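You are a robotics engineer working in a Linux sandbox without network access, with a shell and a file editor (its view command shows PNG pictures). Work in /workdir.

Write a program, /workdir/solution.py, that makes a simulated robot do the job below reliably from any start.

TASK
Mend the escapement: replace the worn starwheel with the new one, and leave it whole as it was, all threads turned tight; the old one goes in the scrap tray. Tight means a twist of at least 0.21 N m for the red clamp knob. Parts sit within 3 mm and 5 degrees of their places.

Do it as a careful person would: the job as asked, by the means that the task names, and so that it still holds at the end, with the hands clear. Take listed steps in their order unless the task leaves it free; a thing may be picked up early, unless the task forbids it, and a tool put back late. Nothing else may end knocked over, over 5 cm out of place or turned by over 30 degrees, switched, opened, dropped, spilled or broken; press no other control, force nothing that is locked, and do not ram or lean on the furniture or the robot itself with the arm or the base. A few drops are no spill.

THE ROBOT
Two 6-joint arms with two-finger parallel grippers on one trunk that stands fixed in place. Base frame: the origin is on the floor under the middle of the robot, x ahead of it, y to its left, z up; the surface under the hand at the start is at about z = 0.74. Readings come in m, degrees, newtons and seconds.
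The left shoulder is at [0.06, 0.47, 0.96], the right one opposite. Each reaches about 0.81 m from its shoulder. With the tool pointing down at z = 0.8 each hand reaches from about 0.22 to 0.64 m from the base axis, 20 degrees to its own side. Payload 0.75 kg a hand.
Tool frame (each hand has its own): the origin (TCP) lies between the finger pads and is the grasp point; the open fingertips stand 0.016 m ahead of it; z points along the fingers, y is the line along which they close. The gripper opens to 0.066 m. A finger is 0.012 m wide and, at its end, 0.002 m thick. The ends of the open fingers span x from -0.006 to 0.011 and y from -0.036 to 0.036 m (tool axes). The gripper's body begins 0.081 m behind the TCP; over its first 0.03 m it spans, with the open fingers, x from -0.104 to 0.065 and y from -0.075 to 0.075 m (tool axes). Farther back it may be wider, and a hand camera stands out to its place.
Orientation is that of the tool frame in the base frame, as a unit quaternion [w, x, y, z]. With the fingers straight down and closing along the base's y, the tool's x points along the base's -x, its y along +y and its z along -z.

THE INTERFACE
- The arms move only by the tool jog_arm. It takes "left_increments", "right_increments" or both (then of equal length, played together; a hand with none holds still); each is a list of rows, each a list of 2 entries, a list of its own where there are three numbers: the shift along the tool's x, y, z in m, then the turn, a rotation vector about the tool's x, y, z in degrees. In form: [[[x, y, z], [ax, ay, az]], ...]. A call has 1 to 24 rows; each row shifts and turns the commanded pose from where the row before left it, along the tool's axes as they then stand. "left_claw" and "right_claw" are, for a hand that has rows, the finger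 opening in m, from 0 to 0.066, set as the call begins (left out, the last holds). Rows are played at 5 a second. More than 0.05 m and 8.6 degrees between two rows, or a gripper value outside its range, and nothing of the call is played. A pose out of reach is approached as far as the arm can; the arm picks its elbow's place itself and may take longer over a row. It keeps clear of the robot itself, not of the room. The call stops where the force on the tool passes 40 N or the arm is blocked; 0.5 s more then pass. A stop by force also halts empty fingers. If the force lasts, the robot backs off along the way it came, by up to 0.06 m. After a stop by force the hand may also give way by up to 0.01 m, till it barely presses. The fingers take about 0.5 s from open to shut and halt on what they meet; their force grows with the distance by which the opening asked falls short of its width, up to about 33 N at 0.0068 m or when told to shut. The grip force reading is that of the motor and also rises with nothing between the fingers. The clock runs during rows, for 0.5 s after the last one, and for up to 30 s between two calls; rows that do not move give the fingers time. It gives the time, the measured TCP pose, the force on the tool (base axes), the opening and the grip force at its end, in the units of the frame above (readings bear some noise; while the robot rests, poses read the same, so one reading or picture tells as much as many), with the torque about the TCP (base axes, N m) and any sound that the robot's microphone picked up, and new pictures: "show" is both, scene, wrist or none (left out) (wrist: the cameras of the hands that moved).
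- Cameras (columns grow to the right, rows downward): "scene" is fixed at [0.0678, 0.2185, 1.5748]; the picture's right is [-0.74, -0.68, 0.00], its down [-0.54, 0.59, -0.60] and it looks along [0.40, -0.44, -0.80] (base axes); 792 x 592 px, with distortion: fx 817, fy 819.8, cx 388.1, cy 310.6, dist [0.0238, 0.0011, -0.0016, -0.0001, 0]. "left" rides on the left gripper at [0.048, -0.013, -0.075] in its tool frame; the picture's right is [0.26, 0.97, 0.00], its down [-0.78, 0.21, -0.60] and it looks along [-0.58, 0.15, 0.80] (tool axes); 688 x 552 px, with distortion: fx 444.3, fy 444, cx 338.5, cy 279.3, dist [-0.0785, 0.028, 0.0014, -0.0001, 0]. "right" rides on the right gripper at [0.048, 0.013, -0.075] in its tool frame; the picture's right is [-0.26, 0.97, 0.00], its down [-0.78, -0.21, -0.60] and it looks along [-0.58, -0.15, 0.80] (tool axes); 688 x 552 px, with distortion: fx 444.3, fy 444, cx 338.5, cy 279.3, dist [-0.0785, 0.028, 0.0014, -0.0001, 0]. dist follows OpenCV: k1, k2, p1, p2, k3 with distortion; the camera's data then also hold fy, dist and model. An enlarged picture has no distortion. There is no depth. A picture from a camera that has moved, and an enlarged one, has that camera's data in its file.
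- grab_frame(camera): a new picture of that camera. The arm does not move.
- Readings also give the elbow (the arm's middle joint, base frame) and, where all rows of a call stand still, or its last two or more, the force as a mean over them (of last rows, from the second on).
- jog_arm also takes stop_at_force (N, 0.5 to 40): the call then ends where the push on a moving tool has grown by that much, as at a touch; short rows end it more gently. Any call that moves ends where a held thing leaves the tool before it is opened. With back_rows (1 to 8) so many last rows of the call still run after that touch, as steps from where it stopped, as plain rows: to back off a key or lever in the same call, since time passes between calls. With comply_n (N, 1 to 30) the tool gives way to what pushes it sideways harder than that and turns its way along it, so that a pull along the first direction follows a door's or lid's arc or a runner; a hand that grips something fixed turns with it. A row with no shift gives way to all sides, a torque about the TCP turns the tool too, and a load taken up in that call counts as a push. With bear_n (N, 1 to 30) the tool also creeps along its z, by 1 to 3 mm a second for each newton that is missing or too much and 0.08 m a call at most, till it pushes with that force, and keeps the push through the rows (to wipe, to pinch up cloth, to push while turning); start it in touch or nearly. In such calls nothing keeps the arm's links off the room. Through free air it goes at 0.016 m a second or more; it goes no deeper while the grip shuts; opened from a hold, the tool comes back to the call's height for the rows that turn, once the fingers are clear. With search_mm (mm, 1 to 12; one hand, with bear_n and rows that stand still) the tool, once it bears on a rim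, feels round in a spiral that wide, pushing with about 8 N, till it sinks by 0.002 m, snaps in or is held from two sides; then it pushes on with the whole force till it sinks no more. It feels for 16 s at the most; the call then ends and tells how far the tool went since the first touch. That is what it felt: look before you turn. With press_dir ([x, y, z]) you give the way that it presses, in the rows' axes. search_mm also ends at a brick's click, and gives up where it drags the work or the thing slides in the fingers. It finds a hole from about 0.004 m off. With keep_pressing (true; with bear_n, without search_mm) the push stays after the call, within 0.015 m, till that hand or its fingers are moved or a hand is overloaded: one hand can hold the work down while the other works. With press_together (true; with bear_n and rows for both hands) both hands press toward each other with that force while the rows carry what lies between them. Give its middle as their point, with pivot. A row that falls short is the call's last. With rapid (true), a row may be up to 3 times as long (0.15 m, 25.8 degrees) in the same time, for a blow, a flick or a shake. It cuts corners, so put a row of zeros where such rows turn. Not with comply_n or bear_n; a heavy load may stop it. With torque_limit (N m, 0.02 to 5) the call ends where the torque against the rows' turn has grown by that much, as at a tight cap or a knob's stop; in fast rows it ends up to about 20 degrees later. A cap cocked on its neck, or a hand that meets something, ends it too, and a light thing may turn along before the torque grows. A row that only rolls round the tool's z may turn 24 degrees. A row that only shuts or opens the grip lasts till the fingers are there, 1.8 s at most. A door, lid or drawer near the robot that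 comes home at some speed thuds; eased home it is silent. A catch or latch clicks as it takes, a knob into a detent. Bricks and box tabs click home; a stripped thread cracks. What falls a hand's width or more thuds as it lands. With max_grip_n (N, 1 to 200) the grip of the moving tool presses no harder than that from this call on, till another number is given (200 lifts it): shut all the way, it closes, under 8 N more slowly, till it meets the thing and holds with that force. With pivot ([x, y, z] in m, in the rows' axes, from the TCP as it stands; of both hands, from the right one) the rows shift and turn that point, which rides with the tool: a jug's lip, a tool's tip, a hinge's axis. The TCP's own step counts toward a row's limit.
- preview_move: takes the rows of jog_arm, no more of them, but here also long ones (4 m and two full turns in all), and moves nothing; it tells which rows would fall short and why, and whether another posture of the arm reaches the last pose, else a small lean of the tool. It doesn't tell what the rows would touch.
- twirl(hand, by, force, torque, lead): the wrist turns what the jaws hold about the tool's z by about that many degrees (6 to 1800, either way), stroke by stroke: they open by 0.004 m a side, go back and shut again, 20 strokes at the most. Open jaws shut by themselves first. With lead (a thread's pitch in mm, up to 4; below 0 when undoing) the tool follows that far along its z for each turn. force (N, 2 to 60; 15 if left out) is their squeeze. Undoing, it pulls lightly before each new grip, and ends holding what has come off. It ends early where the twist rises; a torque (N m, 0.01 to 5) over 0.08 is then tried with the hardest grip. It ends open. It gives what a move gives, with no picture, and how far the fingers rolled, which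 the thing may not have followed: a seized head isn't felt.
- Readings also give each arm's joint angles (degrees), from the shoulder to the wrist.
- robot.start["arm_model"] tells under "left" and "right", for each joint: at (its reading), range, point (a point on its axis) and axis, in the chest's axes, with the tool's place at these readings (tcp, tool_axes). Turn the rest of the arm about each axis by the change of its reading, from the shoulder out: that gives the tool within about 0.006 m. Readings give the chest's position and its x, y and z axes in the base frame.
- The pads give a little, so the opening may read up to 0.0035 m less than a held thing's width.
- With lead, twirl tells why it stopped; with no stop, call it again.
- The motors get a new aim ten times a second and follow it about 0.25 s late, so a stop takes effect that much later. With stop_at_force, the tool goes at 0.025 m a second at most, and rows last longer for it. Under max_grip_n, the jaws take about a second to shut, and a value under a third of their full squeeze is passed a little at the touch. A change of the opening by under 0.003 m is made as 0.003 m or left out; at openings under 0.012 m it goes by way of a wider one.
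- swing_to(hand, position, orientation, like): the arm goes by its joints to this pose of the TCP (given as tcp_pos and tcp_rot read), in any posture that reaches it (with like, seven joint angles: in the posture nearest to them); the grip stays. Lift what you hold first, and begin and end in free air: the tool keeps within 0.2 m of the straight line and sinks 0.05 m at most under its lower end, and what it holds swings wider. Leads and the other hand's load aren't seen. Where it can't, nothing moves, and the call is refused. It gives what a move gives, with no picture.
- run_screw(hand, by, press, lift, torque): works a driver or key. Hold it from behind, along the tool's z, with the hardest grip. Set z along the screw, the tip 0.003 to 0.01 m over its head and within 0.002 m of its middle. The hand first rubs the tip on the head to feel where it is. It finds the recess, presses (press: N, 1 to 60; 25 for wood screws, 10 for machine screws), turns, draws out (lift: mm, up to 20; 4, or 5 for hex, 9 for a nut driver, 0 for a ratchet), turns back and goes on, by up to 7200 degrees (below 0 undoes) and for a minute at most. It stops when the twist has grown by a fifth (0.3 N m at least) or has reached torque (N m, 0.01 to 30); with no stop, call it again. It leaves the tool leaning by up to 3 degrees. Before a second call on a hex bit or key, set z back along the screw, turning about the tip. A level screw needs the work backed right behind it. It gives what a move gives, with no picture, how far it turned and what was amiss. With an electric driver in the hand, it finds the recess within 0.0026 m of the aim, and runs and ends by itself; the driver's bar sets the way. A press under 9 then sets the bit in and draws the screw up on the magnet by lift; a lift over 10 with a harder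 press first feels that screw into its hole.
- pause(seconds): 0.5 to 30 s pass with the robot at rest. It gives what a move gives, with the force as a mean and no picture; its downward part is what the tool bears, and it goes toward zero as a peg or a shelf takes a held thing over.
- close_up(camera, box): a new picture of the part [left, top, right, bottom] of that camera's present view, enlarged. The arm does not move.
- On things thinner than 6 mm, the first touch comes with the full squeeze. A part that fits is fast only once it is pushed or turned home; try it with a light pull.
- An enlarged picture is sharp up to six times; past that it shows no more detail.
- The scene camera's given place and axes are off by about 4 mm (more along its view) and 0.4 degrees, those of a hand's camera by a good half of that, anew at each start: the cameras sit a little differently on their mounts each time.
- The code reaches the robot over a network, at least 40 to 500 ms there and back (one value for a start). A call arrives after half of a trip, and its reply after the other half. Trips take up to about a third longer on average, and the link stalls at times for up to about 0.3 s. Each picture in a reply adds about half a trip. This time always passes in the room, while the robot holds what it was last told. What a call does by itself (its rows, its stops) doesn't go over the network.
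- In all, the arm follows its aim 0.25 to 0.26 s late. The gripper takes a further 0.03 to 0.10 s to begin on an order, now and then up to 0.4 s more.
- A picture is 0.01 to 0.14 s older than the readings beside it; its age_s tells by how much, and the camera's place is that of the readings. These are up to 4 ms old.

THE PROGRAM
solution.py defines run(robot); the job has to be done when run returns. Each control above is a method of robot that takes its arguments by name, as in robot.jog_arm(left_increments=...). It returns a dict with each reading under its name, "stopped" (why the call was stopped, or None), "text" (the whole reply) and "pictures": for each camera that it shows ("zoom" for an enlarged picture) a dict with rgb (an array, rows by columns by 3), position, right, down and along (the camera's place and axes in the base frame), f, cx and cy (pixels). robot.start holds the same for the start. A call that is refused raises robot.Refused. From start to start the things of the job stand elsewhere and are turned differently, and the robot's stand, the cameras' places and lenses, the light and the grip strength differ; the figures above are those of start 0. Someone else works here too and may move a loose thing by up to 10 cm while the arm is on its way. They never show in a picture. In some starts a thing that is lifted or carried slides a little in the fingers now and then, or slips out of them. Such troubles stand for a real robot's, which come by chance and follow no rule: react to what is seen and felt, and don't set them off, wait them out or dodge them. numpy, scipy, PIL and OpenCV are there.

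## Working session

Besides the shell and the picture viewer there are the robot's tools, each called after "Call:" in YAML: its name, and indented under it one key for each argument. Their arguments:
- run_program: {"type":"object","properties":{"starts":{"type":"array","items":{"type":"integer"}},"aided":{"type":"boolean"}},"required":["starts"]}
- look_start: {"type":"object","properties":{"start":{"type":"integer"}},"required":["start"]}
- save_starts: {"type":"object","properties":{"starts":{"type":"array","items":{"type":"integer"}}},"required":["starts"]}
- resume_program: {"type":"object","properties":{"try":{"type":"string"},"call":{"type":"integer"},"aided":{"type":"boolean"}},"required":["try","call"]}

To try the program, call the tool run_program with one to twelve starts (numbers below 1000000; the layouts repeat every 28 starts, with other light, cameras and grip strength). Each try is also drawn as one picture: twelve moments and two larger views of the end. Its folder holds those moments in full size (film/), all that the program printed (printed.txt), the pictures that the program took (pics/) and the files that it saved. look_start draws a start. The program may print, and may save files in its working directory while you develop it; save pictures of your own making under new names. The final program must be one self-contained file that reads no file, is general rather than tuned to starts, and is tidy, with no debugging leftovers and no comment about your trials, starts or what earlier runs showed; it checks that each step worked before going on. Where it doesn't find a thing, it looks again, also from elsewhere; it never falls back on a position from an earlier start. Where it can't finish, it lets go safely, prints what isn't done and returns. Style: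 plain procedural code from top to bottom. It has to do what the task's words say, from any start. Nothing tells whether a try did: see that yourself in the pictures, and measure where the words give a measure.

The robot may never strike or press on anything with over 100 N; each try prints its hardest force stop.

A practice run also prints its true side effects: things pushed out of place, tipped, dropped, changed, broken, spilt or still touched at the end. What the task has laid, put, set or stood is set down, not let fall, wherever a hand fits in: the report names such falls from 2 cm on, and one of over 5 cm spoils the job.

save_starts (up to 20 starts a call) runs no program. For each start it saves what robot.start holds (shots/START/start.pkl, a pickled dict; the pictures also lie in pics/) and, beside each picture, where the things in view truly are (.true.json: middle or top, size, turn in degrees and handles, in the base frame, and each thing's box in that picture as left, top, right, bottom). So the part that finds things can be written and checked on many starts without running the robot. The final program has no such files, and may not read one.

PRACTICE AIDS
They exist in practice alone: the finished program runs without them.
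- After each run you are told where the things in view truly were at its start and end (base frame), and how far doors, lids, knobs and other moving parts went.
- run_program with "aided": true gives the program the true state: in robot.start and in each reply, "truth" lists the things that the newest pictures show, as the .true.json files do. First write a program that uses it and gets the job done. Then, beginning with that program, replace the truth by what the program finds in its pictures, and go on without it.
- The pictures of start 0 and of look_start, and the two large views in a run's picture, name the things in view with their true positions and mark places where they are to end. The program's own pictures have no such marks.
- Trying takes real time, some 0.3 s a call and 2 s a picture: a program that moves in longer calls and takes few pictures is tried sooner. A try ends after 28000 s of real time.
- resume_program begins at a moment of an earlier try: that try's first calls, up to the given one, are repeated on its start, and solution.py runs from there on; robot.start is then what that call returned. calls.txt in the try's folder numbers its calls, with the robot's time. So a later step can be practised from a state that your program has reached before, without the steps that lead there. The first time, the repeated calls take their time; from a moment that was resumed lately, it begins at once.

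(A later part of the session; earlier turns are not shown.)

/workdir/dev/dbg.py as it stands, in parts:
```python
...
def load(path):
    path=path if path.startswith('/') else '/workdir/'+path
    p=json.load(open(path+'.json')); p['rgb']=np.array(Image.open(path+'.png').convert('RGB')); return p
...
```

```bash
cd /workdir; cat src/c_vision.py src/d_arm.py src/dev_hooks.py
```

```text
# ---------------------------------------------------------------- pictures


def project(pic, X):
    x, y = (X[:, :2] / np.maximum(X[:, 2:], 1e-3)).T
    k1, k2, p1, p2, k3 = pic.get('dist', np.zeros(5))
    r2 = np.minimum(x * x + y * y, 2.0)
    g = 1 + r2 * (k1 + r2 * (k2 + r2 * k3))
    u = x * g + 2 * p1 * x * y + p2 * (r2 + 2 * x * x)
    v = y * g + 2 * p2 * x * y + p1 * (r2 + 2 * y * y)
    return np.c_[pic['f'] * u + pic['cx'], pic.get('fy', pic['f']) * v + pic['cy']]


def rays(pic, uv):
    K = np.array([[pic['f'], 0, pic['cx']], [0, pic.get('fy', pic['f']), pic['cy']], [0, 0, 1.0]])
    xy = cv2.undistortPoints(np.asarray(uv, float).reshape(-1, 1, 2), K, np.asarray(pic.get('dist', np.zeros(5)), float))[:, 0]
    return np.c_[xy, np.ones(len(xy))]


def stated_pose(pic):
    return pose_of(pic['position'], Rotation.from_matrix(np.array([pic['right'], pic['down'], pic['along']]).T).as_matrix())


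def hidden(X, body, T, grow):
    """Which points (camera frame) lie behind a body that stands at T, grown by a margin."""
    eye, P = inv(T)[:3, 3], carry(inv(T), X)
    out = np.zeros(len(X), bool)
    for planes in body['solids']:
        room = planes[:, 3] + grow - planes[:, :3] @ eye
        rate = (P - eye) @ planes[:, :3].T
        s = room / np.where(np.abs(rate) < 1e-12, 1e-12, rate)
        out |= np.where(rate < 0, s, 0).max(1).clip(0) < np.where(rate >= 0, s, 1).min(1).clip(None, 1)
    return out


def seen_edges(pic, body, T, others, creases):
    """The body's edge samples that are in view: index, pixel, outward normal, tone (-1 for a crease)."""
    E, R = body['edges'], T[:3, :3]
    X = carry(T, E[:, :3])
    n1, n2 = E[:, 6:9] @ R.T, E[:, 9:12] @ R.T
    f1, f2 = (n1 * X).sum(1) < 0, (n2 * X).sum(1) < 0
    k = np.flatnonzero(((f1 != f2) | (f1 & f2 & (E[:, 13] > 1 - creases))) & (X[:, 2] > 0.02))
    uv = project(pic, X[k])
    h, w = pic['rgb'].shape[:2]
    k = k[(uv > 3).all(1) & (uv < (w - 4, h - 4)).all(1)]
    k = k[~hidden(X[k], body, T, -0.25 * MM)]
    for other, To, grow in others:
        k = k[~hidden(X[k], other, To, grow)]
    uv = project(pic, X[k])
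    t = unit(project(pic, X[k] + 1e-4 * E[k, 3:6] @ R.T) - uv)
    n = np.c_[t[:, 1], -t[:, 0]]
    n *= np.where(((project(pic, X[k] + 1e-4 * (n1[k] + n2[k])) - uv) * n).sum(1) < 0, -1, 1)[:, None]
    return k, uv, n, np.where((f1[k] != f2[k]) | (E[k, 13] > 1), E[k, 12], -1).astype(int)


def smooth(pic, sigma):
    if sigma not in pic:
        pic[sigma] = cv2.GaussianBlur(pic['rgb'].astype(np.float32), (0, 0), sigma)
    return pic[sigma]


def find_steps(pic, uv, n, tone, reach):
    """Along each normal, the offset (pixels) and strength of the best step in that edge's tone."""
    s = np.arange(-reach - 1.5, reach + 1.6, 0.5)
    at = (uv[:, None] + s[None, :, None] * n[:, None]).astype(np.float32)
    side = np.c_[n[:, 1], -n[:, 0]][:, None].astype(np.float32)
    strip = sum(cv2.remap(smooth(pic, 0.7), at + d * side, None, cv2.INTER_LINEAR, borderMode=cv2.BORDER_REPLICATE) for d in (-1, 0, 1)) / 3
    step = strip[:, :-4] - strip[:, 4:]
    g = np.where(tone[:, None] < 0, np.abs(step.mean(2)), (step * TONES[tone][:, None]).sum(2))
    peak = (g[:, 1:-1] >= g[:, :-2]) & (g[:, 1:-1] > g[:, 2:]) & (g[:, 1:-1] > 3)
    s = s[3:-3]
    merit = np.where(peak, np.sqrt(g[:, 1:-1].clip(0)) * np.exp(-0.5 * (s / reach) ** 2), 0)
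    j, i = merit.argmax(1), np.arange(len(uv))
    a, b, c = g[i, j], g[i, j + 1], g[i, j + 2]
    return s[j] + 0.25 * ((a - c) / np.minimum(a - 2 * b + c, -1e-6)).clip(-1, 1), np.where(merit[i, j] > 0, b, 0)


def fit(pic, body, T0, spread, others=(), reaches=(8, 5, 3, 2, 2)):
    """Pull a body's pose (camera frame) onto the picture's edges. spread: the guess's doubt along and about the body's axes.
    Gives the pose, the share of its outline that was found, and the number of samples that agree."""
    T, prior = T0, np.diag(1 / np.asarray(spread, float) ** 2)
    share, count = 0.0, 0
    for reach in reaches:
        k, uv, n, tone = seen_edges(pic, body, T, others, reach <= 3)
        if len(k) < 12:
            return T, 0.0, 0
        offset, strength = find_steps(pic, uv, n, tone, reach)
        goal, P = uv + offset[:, None] * n, body['edges'][k, :3]
        for cut in (1.5, 1.0, 0.7, 0.5):
            X = carry(T, P)
            miss = ((goal - project(pic, X)) * n).sum(1)
            g = (np.c_[n, -(n * X[:, :2]).sum(1) / X[:, 2]] * pic['f'] / X[:, 2:]) @ T[:3, :3]
            A = np.c_[g, np.cross(P, g)]
            w = np.minimum(strength / 15, 1) * (1 - np.minimum(np.abs(miss) / (cut * reach + 0.5), 1) ** 2) ** 2 / max(1, reach / 2) ** 2
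            T = T @ from_twist(np.linalg.solve(A.T @ (A * w[:, None]) + prior, A.T @ (w * miss) - prior @ to_twist(inv(T0) @ T)))
        good = (np.abs(miss) < 1.0) & (strength > 5)
        share, count = good[tone >= 0].sum() / max(1, (tone >= 0).sum()), int(good.sum())
    return T, share, count


def sweep(pic, body, T0, others, span, yaws=(0,)):
    """Try the body's outline at all shifts within span pixels and at these yaws; gives the best pose."""
    img = cv2.resize(smooth(pic, 2.0), None, fx=1 / 3, fy=1 / 3, interpolation=cv2.INTER_AREA)
    m = int(span / 3) + 1
    grads = np.stack([cv2.Sobel(img, -1, 1, 0), cv2.Sobel(img, -1, 0, 1)], -1) / 8
    grads = np.pad(np.einsum('yxcd,tc->tyxd', grads, TONES), ((0, 0), (m, m + 1), (m, m + 1), (0, 0)))
    best, found = -np.inf, T0
    for yaw in yaws:
        T = T0 @ turn('z', yaw)
        k, uv, n, tone = seen_edges(pic, body, T, others, False)
        k, uv, n, tone = (a[tone >= 0] for a in (k, uv, n, tone))
        score = np.zeros((2 * m + 1, 2 * m + 1))
        for (u, v), normal, t in zip(np.round((uv - 1) / 3).astype(int), n, tone):
            score += np.tanh(-(grads[t, v:v + 2 * m + 1, u:u + 2 * m + 1] @ normal) / 8)
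        if len(k) and score.max() / np.sqrt(len(k)) > best:
            best = score.max() / np.sqrt(len(k))
            move = (np.array(np.unravel_index(score.argmax(), score.shape))[::-1] - m) * 3
            a, b = unit(rays(pic, [uv.mean(0), uv.mean(0) + move]))
            found = from_twist(np.r_[0, 0, 0, np.cross(a, b)]) @ T
    return found

# ---------------------------------------------------------------- arms


JOINTS = [0, 1, 3, 4, 5, 6]
DOWN = pose_of(rot=np.diag([-1.0, 1.0, -1.0]))
STILL = [[0, 0, 0], [0, 0, 0]]
OPEN = 0.066
REACH = 0.596


def make_arm(robot, hand):
    start, model = robot.start, robot.start['arm_model'][hand]
    chest = pose_of(start['chest position'], np.array(start['chest axes']).T)
    arm = {'robot': robot, 'hand': hand, 'side': 1 if hand == 'left' else -1, 'load': None,
           'at': np.array(model['at'])[JOINTS] * DEG, 'range': np.array(model['range'])[JOINTS] * DEG,
           'point': carry(chest, np.array(model['point'])[JOINTS]), 'axis': unit(np.array(model['axis'])[JOINTS] @ chest[:3, :3].T),
           'home': chest @ pose_of(model['tcp'], Rotation.from_matrix(np.array(model['tool_axes']).T).as_matrix()),
           'error': np.zeros(9), 'error_doubt': np.diag(np.r_[np.array([0.8, 1, 1.5, 2.5, 2.5, 2.5]) * DEG, [7 * MM] * 2, 4 * MM] ** 2),
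           'band': np.c_[[0, -0.8, 0.4, 0, -0.2, 0], [0.2, 0.9, 0.35, 0.2, 0.15, 0.12]] * DEG,
           'band_doubt': np.array([np.diag([0.5, h]) * DEG ** 2 for h in (0.01, 0.1, 0.02, 0.01, 0.01, 0.01)]), 'calibrated': False}
    take_reading(arm, start)
    arm['aim'] = forward(arm, arm['q'])[0]
    arm['mount'] = arm['stated_mount'] = inv(arm['aim']) @ stated_pose(arm['pic'])
    return arm


def forward(arm, q):
    T, axes, points = np.eye(4), [], []
    for axis, point, angle in zip(arm['axis'], arm['point'], q - arm['at']):
        axes.append(T[:3, :3] @ axis)
        points.append(carry(T, point))
        R = cv2.Rodrigues(axis * angle)[0]
        T = T @ pose_of(point - R @ point, R)
    T = T @ arm['home']
    return T, np.vstack([np.cross(axes, T[:3, 3] - np.array(points)).T, np.transpose(axes)])


def way_to(T, goal):
    return np.r_[goal[:3, 3] - T[:3, 3], cv2.Rodrigues(goal[:3, :3] @ T[:3, :3].T)[0][:, 0]]


def tool(arm, q=None):
    """Where the tool truly is: the readings with the errors that the camera has shown."""
    return shift(*arm['error'][6:]) @ forward(arm, (arm['q'] if q is None else q) + arm['error'][:6])[0]


def camera(arm):
    return tool(arm) @ arm['mount']


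def joints_for(arm, goal, q):
    goal, q = shift(*-arm['error'][6:]) @ goal, q + arm['error'][:6]
    for _ in range(40):
        T, J = forward(arm, q)
        step = np.linalg.solve(J.T @ J + 2e-5 * np.eye(6), J.T @ way_to(T, goal))
        q = q + step * min(1, 0.4 / (np.abs(step).max() + 1e-12))
        q[2] = max(q[2], 8 * DEG)
        if np.abs(step).max() < 2e-5:
            break
    return q - arm['error'][:6]


def posture_for(arm, goal):
    q = joints_for(arm, goal, np.r_[arm['q'][:5], 0])
    q[5] = (q[5] + np.pi) % (2 * np.pi) - np.pi
    return q


def stretch(arm, T):
    return np.linalg.norm(carry(T, [0, 0, -0.2]) - arm['error'][6:] - arm['point'][1])


def take_reading(arm, reply):
    hand = arm['hand']
    q = np.array(reply[hand + '_joint angles'])[JOINTS] * DEG
    T, J = forward(arm, q)
    arm['q'] = q + np.linalg.pinv(J[:3]) @ (reply[hand + '_tcp_pos'] - T[:3, 3])
    arm['gap'], arm['reply'] = reply[hand + '_finger_gap'], reply
    arm['pic'] = dict(reply['pictures'][hand]) if hand in reply.get('pictures', {}) else None


def picture(arm):
    if arm['pic'] is None:
        play(arm, [], still=1, show='wrist')
    return arm['pic']


def play(arm, aims, claw=None, still=0, show='none', **options):
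    """Send commanded poses as rows. False if the robot stopped the call."""
    rows, T = [], arm['aim']
    for aim in aims:
        v = to_twist(inv(T) @ aim)
        roll_only = np.abs(v[:5]).max() < 1e-6
        n = int(max(np.linalg.norm(v[:3]) / 0.048, np.linalg.norm(v[3:]) / ((23.9 if roll_only else 8.4) * DEG))) + 1
        for k in range(n):
            step = to_twist(inv(from_twist(v * k / n)) @ from_twist(v * (k + 1) / n)).round(7)
            rows.append([step[:3].tolist(), (step[3:] / DEG).tolist()])
        T = aim
    rows += [STILL] * still
    if claw is not None:
        options[arm['hand'] + '_claw'] = float(claw)
    for k in range(0, len(rows), 24):
        reply = arm['robot'].jog_arm(**{arm['hand'] + '_increments': rows[k:k + 24]}, show=show if k + 24 >= len(rows) else 'none', **options)
        take_reading(arm, reply)
        remark(arm)  # DEV
        if reply['stopped']:
            arm['aim'] = forward(arm, arm['q'])[0]
            arm['band_doubt'][:, 0, 0] += DEG ** 2
            return False
    arm['aim'] = T
    return True


def move(arm, goal, pace=0.03, free=True, **options):
    """Straight to a true pose. Each joint is ordered past its goal by its friction band, which free moves keep learning."""
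    start, end = tool(arm), posture_for(arm, goal)
    roll = np.clip(end[5], -172 * DEG, 172 * DEG) - arm['q'][5]
    way = way_to(start, tool(arm, np.r_[end[:5], arm['q'][5]]))
    n = int(max(np.linalg.norm(way[:3]) / pace, np.linalg.norm(way_to(start, goal)[3:]) / (7 * DEG), (abs(roll) - np.linalg.norm(way[3:])) / (7 * DEG))) + 1
    qs = [arm['q']]
    for k in range(1, n + 1):
        qs.append(joints_for(arm, pose_of(start[:3, 3] + way[:3] * k / n, cv2.Rodrigues(way[3:] * k / n)[0] @ start[:3, :3]), qs[-1]))
    qs = np.array(qs)
    qs[:, 5] += np.linspace(0, roll, n + 1)
    sides = np.sign(np.diff(qs, axis=0)) * (np.abs(np.diff(qs, axis=0)) > 0.03 * DEG / n)
    done = play(arm, [forward(arm, q)[0] for q in qs[1:] + arm['band'][:, 0] + sides * arm['band'][:, 1]], **options)
    far = np.linalg.norm(way[:3]) + 0.05 * abs(roll)
    arm['error_doubt'] += np.diag(np.r_[[1.5 * DEG] * 6, [8 * MM] * 3] ** 2) * far ** 2
    if done and free:
        arm['band_doubt'] += np.diag([(0.02 * DEG) ** 2 + (2 * DEG * far) ** 2, (0.01 * DEG) ** 2])
        for j in np.flatnonzero(sides[-1]):
            h, P = np.array([1, sides[-1, j]]), arm['band_doubt'][j]
            gain = P @ h / (h @ P @ h + (0.08 * DEG + 2 * DEG * far) ** 2)
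            arm['band'][j] += gain * (qs[-1, j] - arm['q'][j])
            arm['band_doubt'][j] = P - np.outer(gain, h @ P)
        arm['band'][:, 1] = arm['band'][:, 1].clip(0, 1.6 * DEG)
    return done


def settle(arm, goal, within=1.2 * MM, tries=4, **options):
    for _ in range(tries):
        move(arm, goal, **options)
        miss = way_to(tool(arm), goal)
        note('      miss', miss[:3] / MM, miss[3:] / DEG)  # DEV
        if np.linalg.norm(miss[:3] * (1, 1, 0.6)) < within:
            return True
    return False


def grip(arm, gap, **options):
    play(arm, [], claw=gap, still=3, **options)


def hand_pose(point, yaw, lean=0.0):
    """The tool at a point, its camera looking along yaw, its fingers leaning that way."""
    return shift(*point) @ turn('z', yaw) @ turn('y', -lean) @ DOWN


def raised(T, by):
    return shift(0, 0, by) @ T


def bearing(arm, point):
    d = np.asarray(point)[:2] - arm['point'][1, :2]
    return np.arctan2(d[1], d[0]) / DEG


def yaw_of(T):
    return np.arctan2(T[1, 0], T[0, 0]) / DEG

import pickle
np.set_printoptions(precision=2, suppress=True, linewidth=200)
def note(*a): print(*a)
def remark(arm):
    r = arm['reply']
    extra = [l for l in r['text'].split('\n') if l and not l.startswith(('left', 'right', 'chest', 'time'))]
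    if extra or r['stopped']: print('   !!', r['time'], arm['hand'], r['stopped'], extra)
def tw(T):
    v = to_twist(T); return np.round(np.r_[v[:3] * 1000, np.degrees(v[3:])], 2)
def say(arm, tag):
    r = arm['reply']; h = arm['hand']
    print(tag, 't', r['time'], 'tool', tool(arm)[:3, 3] * 1000, 'J', r[h + '_joint angles'], 'F', r[h + '_force'], r[h + '_wrist_torque'], 'gap', r[h + '_finger_gap'], r[h + '_grip_force'])
```

```bash
cd /workdir; cat dev/dbg.py dev/mont.py dev/ba.py dev/models.py; cat solution.py | tail -60; ls shots/0 shots/0/pics; cat shots/0/pics/*scene*true.json | head -80
```

```text
import json, pickle
from PIL import Image
def load(path):
    path=path if path.startswith('/') else '/workdir/'+path
    p=json.load(open(path+'.json')); p['rgb']=np.array(Image.open(path+'.png').convert('RGB')); return p
def overlay(pic, items, scale=2, crop=None, others=()):
    img=cv2.resize(pic['rgb'],None,fx=scale,fy=scale,interpolation=cv2.INTER_CUBIC)
    for body,T in items:
        oth=[(b,t,0.0) for b,t in items if b is not body]+list(others)
        k,uv,n,tone=seen_edges(pic,body,T,oth,True)
        if not len(k): continue
        off,st=find_steps(pic,uv,n,tone,2)
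        for (u,v),o,s in zip(uv,off,st):
            c=(0,255,0) if abs(o)<1 and s>5 else (255,0,255)
            cv2.circle(img,(int(round(((u+.5)*scale-.5)*16)),int(round(((v+.5)*scale-.5)*16))),16,c,-1,cv2.LINE_AA,4)
    if crop: img=img[int(crop[1]*scale):int(crop[3]*scale),int(crop[0]*scale):int(crop[2]*scale)]
    return img
def save(imgs,cols=2,path='/tmp/a.png'):
    h=max(i.shape[0] for i in imgs); w=max(i.shape[1] for i in imgs); rows=(len(imgs)+cols-1)//cols
    W=np.zeros((rows*h,cols*w,3),np.uint8)
    for k,i in enumerate(imgs): W[k//cols*h:k//cols*h+i.shape[0],k%cols*w:k%cols*w+i.shape[1]]=i
    Image.fromarray(W).save(path)
def tw(T):
    v=to_twist(T); return np.round(np.r_[v[:3]*1000,np.degrees(v[3:])],2)
np.set_printoptions(precision=2,suppress=True,linewidth=200)
import sys
from PIL import Image, ImageDraw
# usage: mont.py out cols scale files...
out, cols, sc = sys.argv[1], int(sys.argv[2]), float(sys.argv[3])
ims=[Image.open(f).convert('RGB') for f in sys.argv[4:]]
w=int(max(i.width for i in ims)*sc); h=int(max(i.height for i in ims)*sc)
rows=(len(ims)+cols-1)//cols
W=Image.new('RGB',(w*cols,h*rows))
for k,i in enumerate(ims):
    j=i.resize((int(i.width*sc),int(i.height*sc)),Image.LANCZOS)
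    ImageDraw.Draw(j).text((3,3),'/'.join(sys.argv[4+k].split('/')[-3:]),fill=(255,0,255))
    W.paste(j,((k%cols)*w,(k//cols)*h))
W.save(out)
def bundle(build, P, free, views, poses, priors, reaches=(8,5,3,2,2), sig=None, verbose=True):
    """views: list of dict(pic, key, arg, others, pre, post): body pose = pre @ poses[key] @ post. priors[key]=(T0,sigma)."""
    keys=list(poses); nP=len(free)
    P0=dict(P)
    for reach in reaches:
        cache={}
        def bodies(arg):
            if arg not in cache:
                cache[arg]=[build(P,arg)]+[build({**P,f:P[f]+1e-4},arg) for f in free]
            return cache[arg]
        data=[]
        for v in views:
            B=bodies(v.get('arg')); T=poses[v['key']]@v.get('post',np.eye(4))
            oth=v['others']() if callable(v.get('others')) else v.get('others',())
            k,uv,n,tone=seen_edges(v['pic'],B[0],T,oth,reach<=3)
            if len(k)<5: continue
            off,st=find_steps(v['pic'],uv,n,tone,reach*v.get('zoom',1))
            Q=carry(v.get('post',np.eye(4)),B[0]['edges'][k,:3]); X=carry(poses[v['key']],Q)
            gc=np.c_[n,-(n*X[:,:2]).sum(1)/X[:,2]]*v['pic']['f']/X[:,2:]
            g=gc@poses[v['key']][:3,:3]
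            A=np.c_[g,np.cross(Q,g)]
            D=np.array([((gc@T[:3,:3])*(b['edges'][k,:3]-B[0]['edges'][k,:3])).sum(1)/1e-4 if len(b['edges'])==len(B[0]['edges']) else np.zeros(len(k)) for b in B[1:]]).T.reshape(len(k),nP)
            z=v.get('zoom',1)
            data.append((keys.index(v['key']),A/z,D/z,off/z,st))
        x=np.zeros(nP+6*len(keys))
        for cut in (1.5,1,.7,.5):
            H=np.zeros((len(x),)*2); b=np.zeros(len(x)); R=[]
            for i,A,D,off,st in data:
                idx=np.r_[np.arange(nP),nP+6*i+np.arange(6)]; Jm=np.c_[D,A]; r=off-Jm@x[idx]
                w=np.minimum(st/15,1)*(1-np.minimum(np.abs(r)/(cut*reach+.5),1)**2)**2/max(1,reach/2)**2
                H[np.ix_(idx,idx)]+=Jm.T@(Jm*w[:,None]); b[idx]+=Jm.T@(w*off); R.append(r[st>5])
            for j,f in enumerate(free):
                s=(sig or {}).get(f,2.0); H[j,j]+=1/s**2; b[j]-=(P[f]-P0[f])/s**2
            for i,kk in enumerate(keys):
                T0,s=priors[kk]; idx=nP+6*i+np.arange(6); H[idx,idx]+=1/np.array(s)**2; b[idx]-=to_twist(inv(T0)@poses[kk])/np.array(s)**2
            x=np.linalg.solve(H,b)
        for j,f in enumerate(free): P[f]+=x[j]
        for i,kk in enumerate(keys): poses[kk]=poses[kk]@from_twist(x[nP+6*i:][:6])
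        R=np.concatenate(R)
    sd=np.sqrt(np.diag(np.linalg.inv(H)))[:nP]
    if verbose: print('inl',np.mean(np.abs(R)<1).round(2),'rms',R[np.abs(R)<1].std().round(2),{f:f'{P[f]:.2f}~{s:.2f}' for f,s in zip(free,sd)})
    return P,poses
def fingers(gap):
    E=[];S=[]
    for s in (1,-1):
        def rect(xa,xb,yi,yo):
            r=np.array([(xb,gap/2+yi),(xb,gap/2+yo),(xa,gap/2+yo),(xa,gap/2+yi)])
            return r if s>0 else (r*[1,-1])[::-1]
        tip=rect(-1.15,8.9,0.1,1.8); root=rect(-17.05,18.05,4.4,21)
        E+=rim(tip,15.2,1,DARK,0.7,False,0.1)+uprights(root,-30,tip,15.2,DARK,1.5)
        S+=[solid(root,-30,15.2,tip),solid(rect(-30,27,5,45),-75,-30,root),solid(rect(0,30,6,45),-75,-42)]
    return shape(E,S)
def moved(body,T):
    E=body['edges'].copy(); E[:,:3]=carry(T,E[:,:3])
    for k in (3,6,9): E[:,k:k+3]=E[:,k:k+3]@T[:3,:3].T
    return shape(E,[np.c_[p[:,:3]@T[:3,:3].T,p[:,3]+p[:,:3]@T[:3,:3].T@T[:3,3]] for p in body['solids']])
def joined(*bs): return shape(np.vstack([b['edges'] for b in bs]),sum([b['solids'] for b in bs],[]))
def base_m(P,inside=False):
    plate=box(P['pa'],P['pb']); hs=box(P['ha'],P['hb'],P['hc'])
    E=prism(plate,0,P['ph'],DARK,3)+rim(hs,34,1,LIGHT,3,2)+uprights(hs,P['ph'],hs,34,LIGHT,3)
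    S=[solid(plate,0,P['ph']),solid(hs,P['ph'],34)]
    for sx in (-1,1):
        r=box((P['rx']-P['ha'])/2,P['rw'],0,(P['rx']+P['ha'])/2,sx*P['ry'])
        E+=rim(r,P['rz'],1,-1,3); S.append(solid(r,P['r0'],P['rz']))
        for sy in (-1,1): E+=rim(circle(P['sr'],sx*P['sa'],sy*P['sb'],16),P['sh'],1,LIGHT,crease=2,flare=5)
    E+=rim(circle(P['pr'],n=60)[::-1],34,1,-1,3)
    return shape(E,S)
def guard_m(P):
    g=box(P['ga'],P['gb'],P['gc'])
    E=prism(g,0,P['gh'],YELLOW,2.5)+rim(circle(P['gr'])[::-1],P['gh'],1,YELLOW,3,2)
    for y in (-P['gy'],P['gy']): E+=rim(circle(P['gs'],0,y,16)[::-1],P['gh'],1,YELLOW,2,2)
    return shape(E,[solid(g,0,P['gh'])])
def star(r,a,b):
    t=np.arange(60)*np.pi/30; return (r+a*np.cos(5*t)+b*np.cos(10*t))[:,None]*np.c_[np.cos(t),np.sin(t)]
def knob_m(P):
    o=star(P['kr'],P['ka'],P['kb']); st=circle(P['ks'],n=24)
    E=rim(o,P['kt'],1,RED,crease=False)+rim(o,P['kz'],-1,RED)+uprights(o,P['kz'],o,P['kt'],RED)+rim(st,0,-1,RED)+uprights(st,0,st,P['kz'],RED)
    E+=rim(circle(P['kq'],n=24)[::-1],P['kh'],1,RED,crease=2,flare=5)+rim(circle(P['ko'],n=16)[::-1],P['kh'],1,LIGHT,crease=2,flare=5)
    return shape(E,[solid(circle(P['kr']-P['ka'],n=15),P['kz'],P['kt']),solid(circle(P['ks'],n=12),0,P['kz'])])
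def notched(R,r,c):
    x=(R*R-r*r+c*c)/(2*c); a=np.arccos(x/R); b=np.arccos((x-c)/r); pts=[]
    t=np.linspace(-b,b-2*np.pi,9); one=np.r_[np.c_[c+r*np.cos(t),r*np.sin(t)]]
    t=np.linspace(a,np.pi/4-a,7)[1:-1]; one=np.r_[one,R*np.c_[np.cos(t),np.sin(t)]]
    return np.vstack([one@turn('z',45*k)[:2,:2].T for k in range(8)])
def wheel_m(P,tone=GREEN):
    o=notched(P['wR'],P['wr'],P['wc']); hub=circle(P['wh'],n=32)
    E=rim(o,P['wz'],1,tone,3)+rim(o,0,-1,tone,3)+rim(hub,P['wt'],1,tone)+uprights(hub,P['wz'],hub,P['wt'],-1)+rim(box(P['wq'],P['wq'])[::-1],P['wt'],1,LIGHT,1.2,2,flare=5)
    return shape(E,[solid(circle(P['wR'],n=16),0,P['wz']),solid(circle(P['wh'],n=16),P['wz'],P['wt'])])
P=dict(pa=55,pb=80,ph=6,ha=40,hb=62,hc=4,rx=84,rw=2,ry=6.7,rz=34,r0=20,sr=3.5,sa=47,sb=72,sh=7,pr=29,
 ga=25,gb=56,gc=4,gh=11,gr=18,gy=44,gs=3.8,kr=13.8,ka=1,kb=0,ks=8,kt=23.3,kz=12,kq=6,ko=3.2,kh=24,kyaw=-90,
 wR=27.5,wr=4,wc=26.5,wz=7.5,wh=10.5,wt=30,wq=5)
        qs.append(inverse(arm, pose_of(start[:3, 3] + way[:3] * k / n, cv2.Rodrigues(way[3:] * k / n)[0] @ start[:3, :3]), qs[-1]))
    qs = np.array(qs) - arm['offset']
    sides = np.sign(np.diff(qs, axis=0)) * (np.abs(np.diff(qs, axis=0)) > 0.03 * DEG / n)
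    orders = qs[1:] + arm['band'][:, 0] + sides * arm['band'][:, 1]
    done = play(arm, [forward(arm, q)[0] for q in orders], **options)
    if done and learn:
        arm['doubt'][:, 0, 0] += (0.03 * DEG) ** 2 + (2 * DEG * np.linalg.norm(way[:3])) ** 2
        arm['doubt'][:, 1, 1] += (0.02 * DEG) ** 2
        for j in np.flatnonzero(sides[-1]):
            h, P = np.array([1, sides[-1, j]]), arm['doubt'][j]
            gain = P @ h / (h @ P @ h + (0.06 * DEG) ** 2)
            arm['band'][j] += gain * (qs[-1, j] - arm['q'][j])
            arm['doubt'][j] = P - np.outer(gain, h @ P)
        arm['band'][:, 1] = arm['band'][:, 1].clip(0, 1.6 * DEG)
    return done


def settle(arm, goal, within=0.6 * MM, tries=5, **options):
    for _ in range(tries):
        move(arm, goal, **options)
        miss = gap_between(tool(arm), goal)
        print('   miss', np.round(miss[:3] / MM, 1), np.round(miss[3:] / DEG, 1), 'mid', np.round(arm['band'][:, 0] / DEG, 2), 'half', np.round(arm['band'][:, 1] / DEG, 2))
        if np.linalg.norm(miss[:3]) < within:
            return True
    return False


def at(x, y, z, yaw=0, lean=0):
    return shift(x, y, z) @ turn('z', yaw) @ turn('y', lean) @ DOWN
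import pickle
np.set_printoptions(precision=2,suppress=True,linewidth=200)
def run(robot):
    L, R = make_arm(robot, 'left'), make_arm(robot, 'right')
    def say(a, tag):
        r = a['reply']; h = a['hand']
        print(tag, r['time'], r[h+'_tcp_pos'], r[h+'_joint angles'], 'F', r[h+'_force'], r[h+'_wrist_torque'], r[h+'_finger_gap'], r[h+'_grip_force'], r['stopped'], [l for l in r['text'].split('\n') if not l.startswith(('left', 'right', 'chest', 'time'))])
    def zoom(a, P, half):
        pic = a['pic']; u, v = project(pic, carry(inv(stated_pose(pic)), [P]))[0]
        u = int(np.clip(u, half*1.25, 688-half*1.25)); v = int(np.clip(v, half, 552-half))
        robot.close_up(camera=a['hand'], box=[int(u-half*1.25), v-half, int(u+half*1.25), v+half])
    move(L, at(0.36, 0.2, 0.95))
    move(L, at(0.44, 0.11, 0.83), show='wrist'); zoom(L, [.46,.106,.755], 110)
    for g in (0.05, 0.03, 0.015, 0.0, 0.066):
        play(L, [], claw=g, still=4, show='wrist'); say(L, 'gap')
    move(L, at(0.44, 0.125, 0.80, 0, -35), show='wrist'); zoom(L, [.46,.106,.755], 110)
    move(L, at(0.44, 0.125, 0.9))
    move(L, at(0.33, 0.3, 1.0))
    R['offset'][5] = 1.7 * DEG
    move(R, at(0.40, -0.1, 0.93))
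    settle(R, at(0.42, -0.074, 0.86), show='wrist'); zoom(R, [.44,-.074,.80], 80)
    settle(R, at(0.41, -0.06, 0.85, 30), show='wrist')
    settle(R, at(0.4415, -0.074, 0.84), claw=0.05, show='wrist')
    settle(R, at(0.4415, -0.074, 0.807), show='wrist'); say(R, 'at knob')
    play(R, [], claw=0.0, still=4, show='both'); say(R, 'gripped')
    for k in range(6):
        r = robot.twirl(hand='right', by=-720, lead=-1.0, force=25)
        take_reading(R, r); say(R, 'twirl')
        robot.grab_frame(camera='right')
        print([t for t in robot.grab_frame(camera='scene')['truth'] if 'knob' in t['name']])
        if r['right_grip_force'] > 5: break
shots/0:
pics
start.pkl

shots/0/pics:
000_left.json
000_left.png
000_left.true.json
000_right.json
000_right.png
000_right.true.json
000_scene.json
000_scene.png
000_scene.true.json
{"time_s": 0.0, "things": [{"name": "new starwheel", "centre": [0.46, 0.106, 0.755], "size": [0.055, 0.055, 0.03], "yaw": -98.0, "tilt": 0, "foot_top_z": [0.74, 0.77], "box": [168, 488, 220, 539]}, {"name": "yellow guard", "centre": [0.44, -0.03, 0.779], "size": [0.112, 0.05, 0.011], "yaw": -90.0, "tilt": 0, "foot_top_z": [0.774, 0.785], "box": [244, 381, 344, 473]}, {"name": "red clamp knob", "centre": [0.44, -0.074, 0.797], "size": [0.029, 0.029, 0.024], "yaw": -90.0, "tilt": 0, "foot_top_z": [0.785, 0.809], "box": [309, 375, 336, 403]}, {"name": "worn starwheel", "centre": [0.44, -0.03, 0.781], "size": [0.055, 0.055, 0.03], "yaw": -90.0, "tilt": 0, "foot_top_z": [0.766, 0.796], "box": [280, 408, 320, 450]}, {"name": "scrap", "top": [0.462, -0.225, 0.744], "size": [0.114, 0.094], "yaw": -118.0}, {"name": "scrap tray", "centre": [0.462, -0.225, 0.754], "size": [0.12, 0.1, 0.028], "yaw": -118.0, "tilt": 0, "foot_top_z": [0.74, 0.768], "box": [342,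 274, 457, 370]}, {"name": "blue gripper unit", "centre": [0.529, -0.515, 0.765], "size": [0.041, 0.04, 0.05], "yaw": 98.0, "tilt": 0, "foot_top_z": [0.74, 0.79], "box": [482, 145, 519, 194]}, {"name": "black star knob", "centre": [0.62, -0.515, 0.75], "size": [0.03, 0.03, 0.02], "yaw": -90.0, "tilt": 0, "foot_top_z": [0.74, 0.76], "box": [439, 136, 461, 156]}, {"name": "leaflet", "centre": [0.744, -0.121, 0.873], "size": [0.42, 0.193, 0.265], "yaw": -76.0, "tilt": 0, "foot_top_z": [0.74, 1.005], "box": [-33, -4, 333, 359]}, {"name": "blue gripper unit", "centre": [0.531, -0.615, 0.765], "size": [0.041, 0.04, 0.05], "yaw": -82.0, "tilt": 0, "foot_top_z": [0.74, 0.79], "box": [521, 113, 558, 158]}, {"name": "red clamp bar", "centre": [0.62, -0.61, 0.746], "size": [0.078, 0.024, 0.011], "yaw": -95.0, "tilt": 0, "foot_top_z": [0.74, 0.751], "box": [482, 101, 512, 133]}]}
```

View /workdir/start0/pics/000_scene.png

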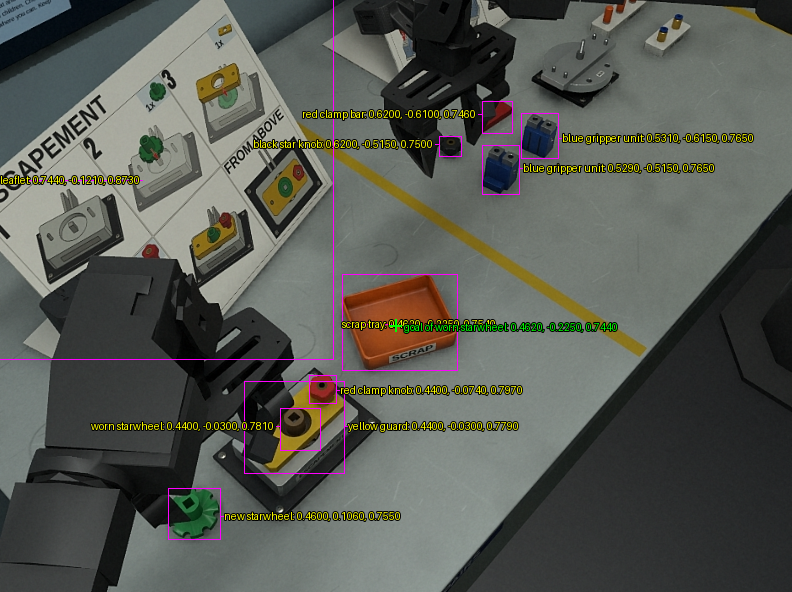

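```bash
cd /workdir; ls runs/005_start0/pics | grep png; cat runs/005_start0/calls.txt | head -60; ls runs/004_start0/pics | grep png | tr '\n' ' '
```

```text
000_left.png
000_right.png
000_scene.png
002_left.png
003_zoom.png
004_left.png
006_left.png
007_left.png
008_left.png
010_left.png
011_left.png
012_zoom.png
017_right.png
019_right.png
020_right.png
021_right.png
022_right.png
023_zoom.png
025_right.png
026_right.png
027_right.png
028_right.png
030_right.png
031_right.png
032_right.png
033_right.png
035_right.png
036_right.png
037_right.png
038_right.png
038_scene.png
041_right.png
042_scene.png
045_right.png
046_scene.png
049_right.png
050_scene.png
053_right.png
054_scene.png
057_right.png
058_scene.png
061_right.png
062_scene.png
1 1.9 s jog_arm
2 4.0 s jog_arm
3 4.5 s close_up
4 6.5 s jog_arm
5 8.5 s jog_arm
6 10.5 s jog_arm
7 12.6 s jog_arm
8 14.7 s jog_arm
9 16.8 s jog_arm
10 17.3 s close_up
11 19.3 s jog_arm
12 21.8 s jog_arm
13 24.2 s jog_arm
14 25.7 s jog_arm
15 26.9 s jog_arm
16 28.1 s jog_arm
17 29.3 s jog_arm
18 30.5 s jog_arm
19 31.0 s close_up
20 33.0 s jog_arm
21 34.2 s jog_arm
22 35.5 s jog_arm
23 37.5 s jog_arm
24 38.7 s jog_arm
25 39.9 s jog_arm
26 41.3 s jog_arm
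27 42.5 s jog_arm
28 43.7 s jog_arm
29 44.9 s jog_arm
30 46.1 s jog_arm
31 48.1 s jog_arm
32 113.5 s twirl
33 113.9 s grab_frame
34 114.4 s grab_frame
35 185.5 s twirl
36 185.8 s grab_frame
37 186.3 s grab_frame
38 260.1 s twirl
39 260.4 s grab_frame
40 260.9 s grab_frame
41 335.7 s twirl
42 336.0 s grab_frame
43 336.5 s grab_frame
44 416.4 s twirl
45 416.7 s grab_frame
46 417.3 s grab_frame
47 490.0 s twirl
48 490.3 s grab_frame
49 490.8 s grab_frame
000_left.png 000_right.png 000_scene.png 002_right.png 004_right.png 010_right.png 013_right.png 015_right.png 018_right.png 020_right.png 023_right.png 025_right.png 028_right.png 030_right.png 033_right.png 035_right.png 038_right.png 040_right.png 043_right.png 045_right.png 048_right.png 050_right.png 053_right.png 055_right.png 058_right.png 060_right.png 063_right.png 065_right.png 068_right.png 069_right.png 070_right.png 072_right.png 073_right.png 074_right.png 076_right.png 077_right.png 079_right.png 080_right.png 
```

```bash
cd /workdir; python dev/mont.py /tmp/a.png 3 0.9 runs/005_start0/pics/{002_left,004_left,012_zoom,022_right,023_zoom,037_right}.png
```

```text
(no output)
```

View /tmp/a.png

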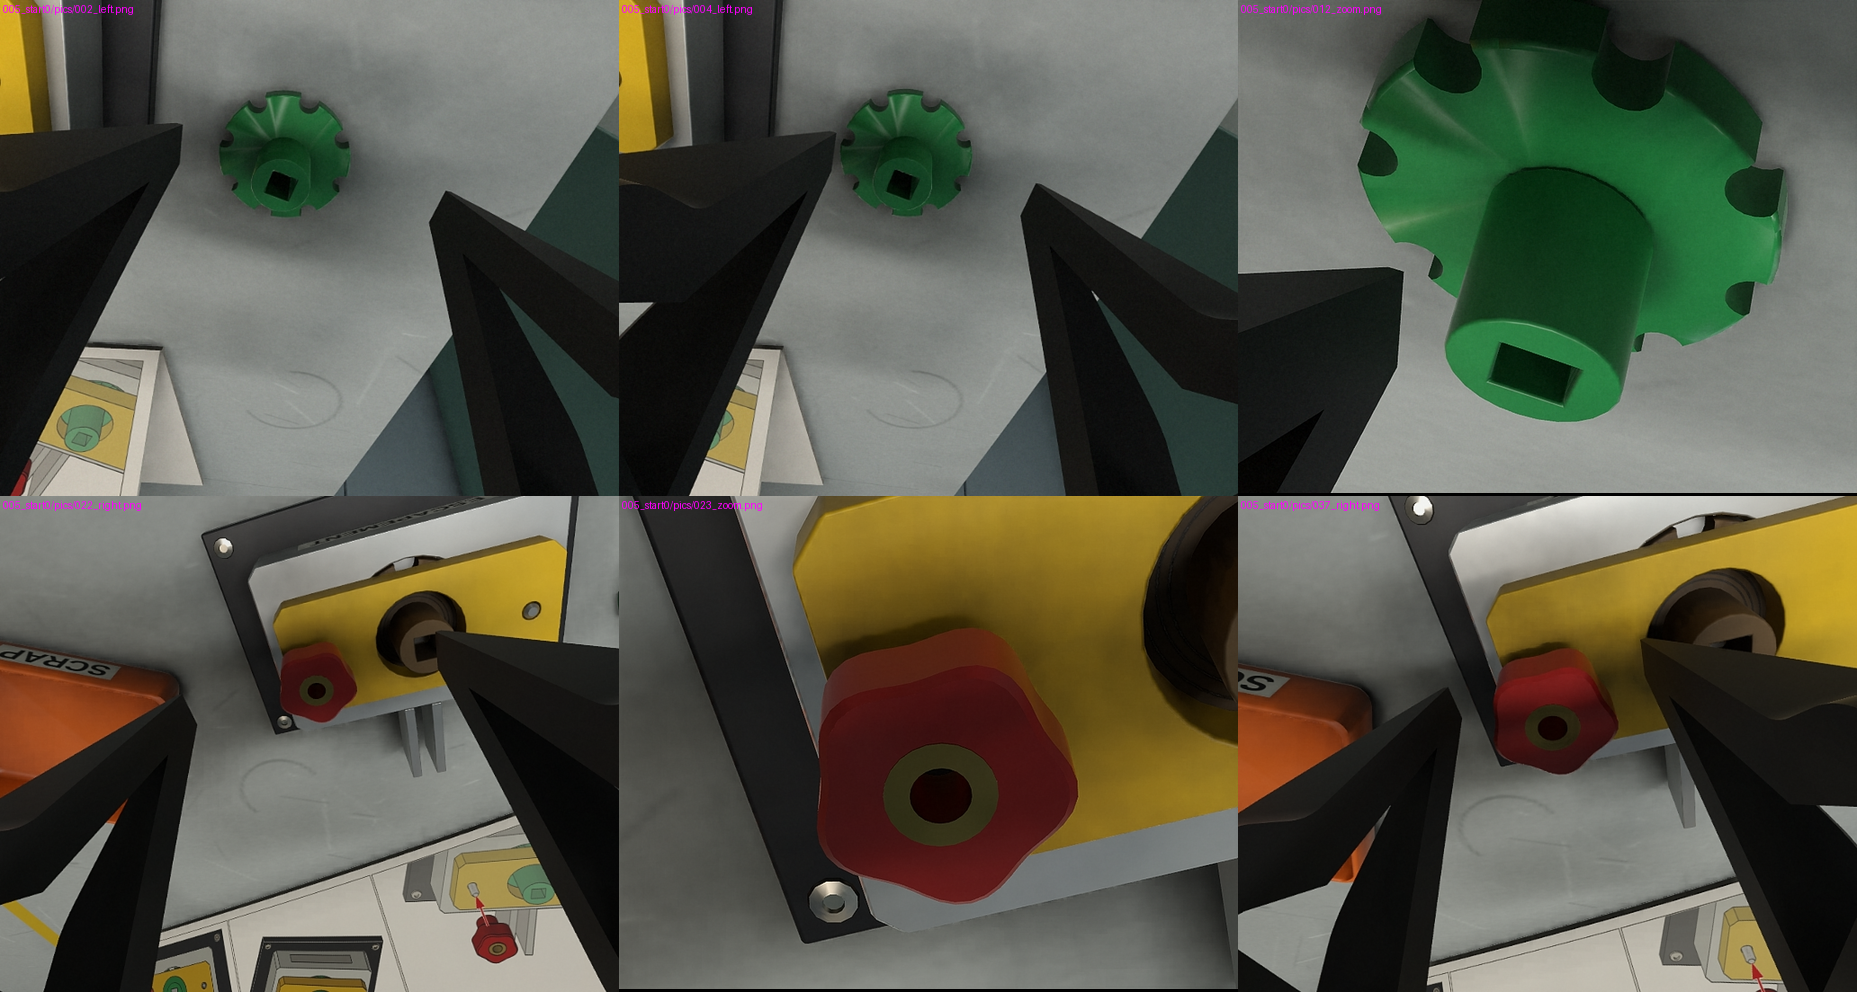

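```bash
cd /workdir; cat > /tmp/reach.py <<'EOF'
import json, pickle, glob, numpy as np
def need(P, side):
    sh=np.array([0.06,0.47*side,0.96]); d=np.linalg.norm(P[:2]-sh[:2])
    for l in range(0,60):
        a=np.radians(l)
        if np.hypot(d-0.2*np.sin(a), P[2]+0.2*np.cos(a)-0.96)<0.594: return l
    return 99
for s in range(28):
    th={}
    for f in glob.glob(f'shots/{s}/pics/*.true.json'):
        for t in json.load(open(f))['things']: th[t['name']]=t
    g=lambda n: np.array(th[n].get('centre',th[n].get('top'))) if n in th else None
    E=g('yellow guard'); 
    if E is None: E=g('worn starwheel')
    N=g('new starwheel'); T=g('scrap tray')
    f=lambda P,z: (need(np.r_[P[:2],z],1),need(np.r_[P[:2],z],-1)) if P is not None else None
    print(s, 'E',E[:2] if E is not None else None, f(E,0.83), 'N',None if N is None else N[:2],f(N,0.80),'T',None if T is None else T[:2],f(T,0.81), th['yellow guard']['foot_top_z'] if 'yellow guard' in th else None)
EOF
python /tmp/reach.py
```

```text
0 E [ 0.44 -0.03] (11, 0) N [0.46  0.106] (0, 33) T [ 0.462 -0.225] (99, 0) [0.774, 0.785]
1 E [0.39 0.02] (0, 1) N [0.228 0.185] (0, 25) T [ 0.462 -0.189] (99, 0) [0.774, 0.785]
2 E [ 0.44 -0.08] (23, 0) N [0.47 0.09] (0, 31) T [ 0.496 -0.322] (99, 0) [0.774, 0.785]
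3 E [ 0.39 -0.03] (3, 0) N [0.234 0.065] (0, 0) T [ 0.374 -0.21 ] (52, 0) [0.774, 0.785]
4 E [ 0.39 -0.08] (15, 0) N [0.408 0.091] (0, 20) T [ 0.381 -0.271] (99, 0) [0.774, 0.785]
5 E [0.44 0.02] (0, 9) N [0.385 0.174] (0, 40) T [ 0.497 -0.174] (99, 0) [0.774, 0.785]
6 E [0.44 0.02] (0, 9) N [0.279 0.078] (0, 0) T [ 0.516 -0.191] (99, 0) [0.774, 0.785]
7 E [0.39 0.02] (0, 1) N [0.277 0.152] (0, 20) T [ 0.417 -0.195] (54, 0) [0.774, 0.785]
8 E [0.49 0.12] (0, 43) N [0.457 0.286] (0, 99) T [ 0.556 -0.119] (99, 5) [0.774, 0.785]
9 E [0.39 0.12] (0, 25) N [0.405 0.264] (0, 99) T [ 0.511 -0.072] (34, 3) [0.774, 0.785]
10 E [0.39 0.02] (0, 1) N [0.397 0.203] (0, 54) T [ 0.435 -0.208] (99, 0) [0.774, 0.785]
11 E [ 0.44 -0.03] (11, 0) N [0.454 0.121] (0, 36) T [ 0.433 -0.22 ] (99, 0) [0.774, 0.785]
12 E [0.39 0.02] (0, 1) N [ 0.298 -0.095] (6, 0) T [ 0.494 -0.165] (99, 0) [0.774, 0.785]
13 E [0.49 0.12] (0, 43) N [0.382 0.275] (0, 99) T [ 0.554 -0.096] (53, 8) [0.774, 0.785]
14 E [0.39 0.02] (0, 1) N [0.306 0.097] (0, 8) T [ 0.524 -0.153] (99, 0) [0.774, 0.785]
15 E [0.39 0.12] (0, 25) N [0.403 0.314] (0, 99) T [ 0.402 -0.078] (16, 0) [0.774, 0.785]
16 E [0.44 0.07] (0, 21) N [0.51 0.25] (0, 99) T [ 0.498 -0.157] (99, 0) [0.774, 0.785]
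17 E [0.34 0.07] (0, 6) N [ 0.292 -0.052] (0, 0) T [ 0.453 -0.097] (29, 0) [0.774, 0.785]
18 E [ 0.44 -0.08] (23, 0) N [ 0.277 -0.016] (0, 0) T [ 0.52  -0.266] (99, 0) [0.774, 0.785]
19 E [ 0.44 -0.03] (11, 0) N [0.375 0.105] (0, 19) T [ 0.468 -0.224] (99, 0) [0.774, 0.785]
20 E [ 0.44 -0.03] (11, 0) N [0.478 0.131] (0, 44) T [ 0.429 -0.25 ] (99, 0) [0.774, 0.785]
21 E [0.44 0.02] (0, 9) N [0.268 0.122] (0, 10) T [ 0.416 -0.206] (99, 0) [0.774, 0.785]
22 E [ 0.44 -0.03] (11, 0) N [0.301 0.142] (0, 19) T None None [0.774, 0.785]
23 E [0.44 0.12] (0, 34) N [0.285 0.152] (0, 20) T [ 0.457 -0.082] (26, 0) [0.774, 0.785]
24 E [ 0.34 -0.03] (0, 0) N [0.432 0.117] (0, 31) T [ 0.342 -0.261] (99, 0) [0.774, 0.785]
25 E [0.34 0.02] (0, 0) N [0.246 0.109] (0, 5) T [ 0.434 -0.184] (54, 0) [0.774, 0.785]
26 E [ 0.34 -0.03] (0, 0) N [0.357 0.146] (0, 27) T [ 0.37  -0.219] (55, 0) [0.774, 0.785]
27 E [ 0.44 -0.03] (11, 0) N [0.551 0.062] (14, 41) T [ 0.5   -0.207] (99, 0) [0.774, 0.785]
```

```bash
cd /workdir; cat > /tmp/hsv.py <<'EOF'
exec(open('src/a_geom.py').read()); exec(open('src/c_vision.py').read()); exec(open('dev/dbg.py').read())
import glob
def hsv_of(pic):
    img=cv2.GaussianBlur(pic['rgb'].astype(np.float32),(0,0),1.0)
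    px=img[::6,::6].reshape(-1,3); px=px[(px.min(1)>0.7*px.max(1))&(px.max(1)>70)&(px.max(1)<245)]
    white=np.median(px/px.mean(1,keepdims=True),0); lev=np.median(px.mean(1))
    return cv2.cvtColor((img/white/lev).astype(np.float32),cv2.COLOR_RGB2HSV),white,lev
out={}; Ws=[]
for s in range(28):
  for cam in ('scene','left','right'):
    pic=load(f'shots/{s}/pics/000_{cam}'); hsv,w,lev=hsv_of(pic); Ws.append(np.r_[w,lev])
    for t in json.load(open(f'shots/{s}/pics/000_{cam}.true.json'))['things']:
        if 'box' not in t or t['name'] not in('new starwheel','yellow guard','red clamp knob','scrap tray','worn starwheel'): continue
        l,tp,r,b=[max(0,v) for v in t['box']]; p=hsv[tp:b,l:r].reshape(-1,3); p=p[(p[:,1]>0.35)&(p[:,2]>0.15)]
        if len(p)<60: continue
        h=(p[:,0]+60)%360-60
        rng={'new starwheel':(100,180),'yellow guard':(36,60),'red clamp knob':(-20,10),'scrap tray':(5,35),'worn starwheel':(12,38)}[t['name']]
        k=(h>rng[0])&(h<rng[1])
        if k.sum()>40: out.setdefault(t['name'],[]).append(np.r_[np.percentile(h[k],[10,50,90]),np.percentile(p[k,1],[10,50,90]),np.percentile(p[k,2],[10,50,90])])
for n,v in out.items():
    v=np.array(v); print(n,len(v)); print(np.percentile(v,[2,50,98],axis=0))
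print(np.percentile(Ws,[0,50,100],axis=0))
EOF
python /tmp/hsv.py; python dev/mont.py /tmp/a.png 4 0.6 shots/{1,3,8,9,12,16,17,21,23,25,26,27}/pics/000_scene.png
```

```text
new starwheel 54
[[129.39 133.43 135.95   0.36   0.38   0.49   0.28   0.57   0.71]
 [135.29 137.27 138.59   0.45   0.59   0.71   0.46   0.77   0.9 ]
 [138.59 139.68 140.96   0.53   0.67   0.79   0.78   0.95   1.08]]
yellow guard 82
[[38.57 41.88 42.71  0.48  0.67  0.73  0.46  0.93  1.14]
 [40.73 43.71 44.51  0.61  0.77  0.82  0.68  1.31  1.47]
 [42.39 45.04 46.17  0.68  0.82  0.87  1.09  1.7   1.79]]
red clamp knob 63
[[-0.45  0.34  5.56  0.46  0.65  0.7   0.51  0.94  0.98]
 [ 0.67  1.77  7.35  0.62  0.73  0.77  0.73  1.12  1.25]
 [ 2.34  4.87  8.79  0.73  0.77  0.89  1.11  1.37  1.53]]
worn starwheel 74
[[17.64 29.03 33.43  0.37  0.42  0.55  0.18  0.3   0.5 ]
 [27.92 30.02 35.46  0.42  0.51  0.72  0.24  0.4   0.78]
 [30.51 34.71 37.54  0.47  0.68  0.86  0.34  0.59  1.05]]
scrap tray 65
[[14.06 15.64 16.99  0.42  0.56  0.73  0.41  0.61  0.77]
 [16.06 17.86 19.14  0.64  0.76  0.92  0.8   1.16  1.38]
 [17.21 19.11 21.12  0.7   0.82  0.95  0.94  1.5   1.8 ]]
[[  0.91   1.     0.94 109.33]
 [  0.98   1.01   1.   134.2 ]
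 [  1.06   1.04   1.08 177.27]]
```

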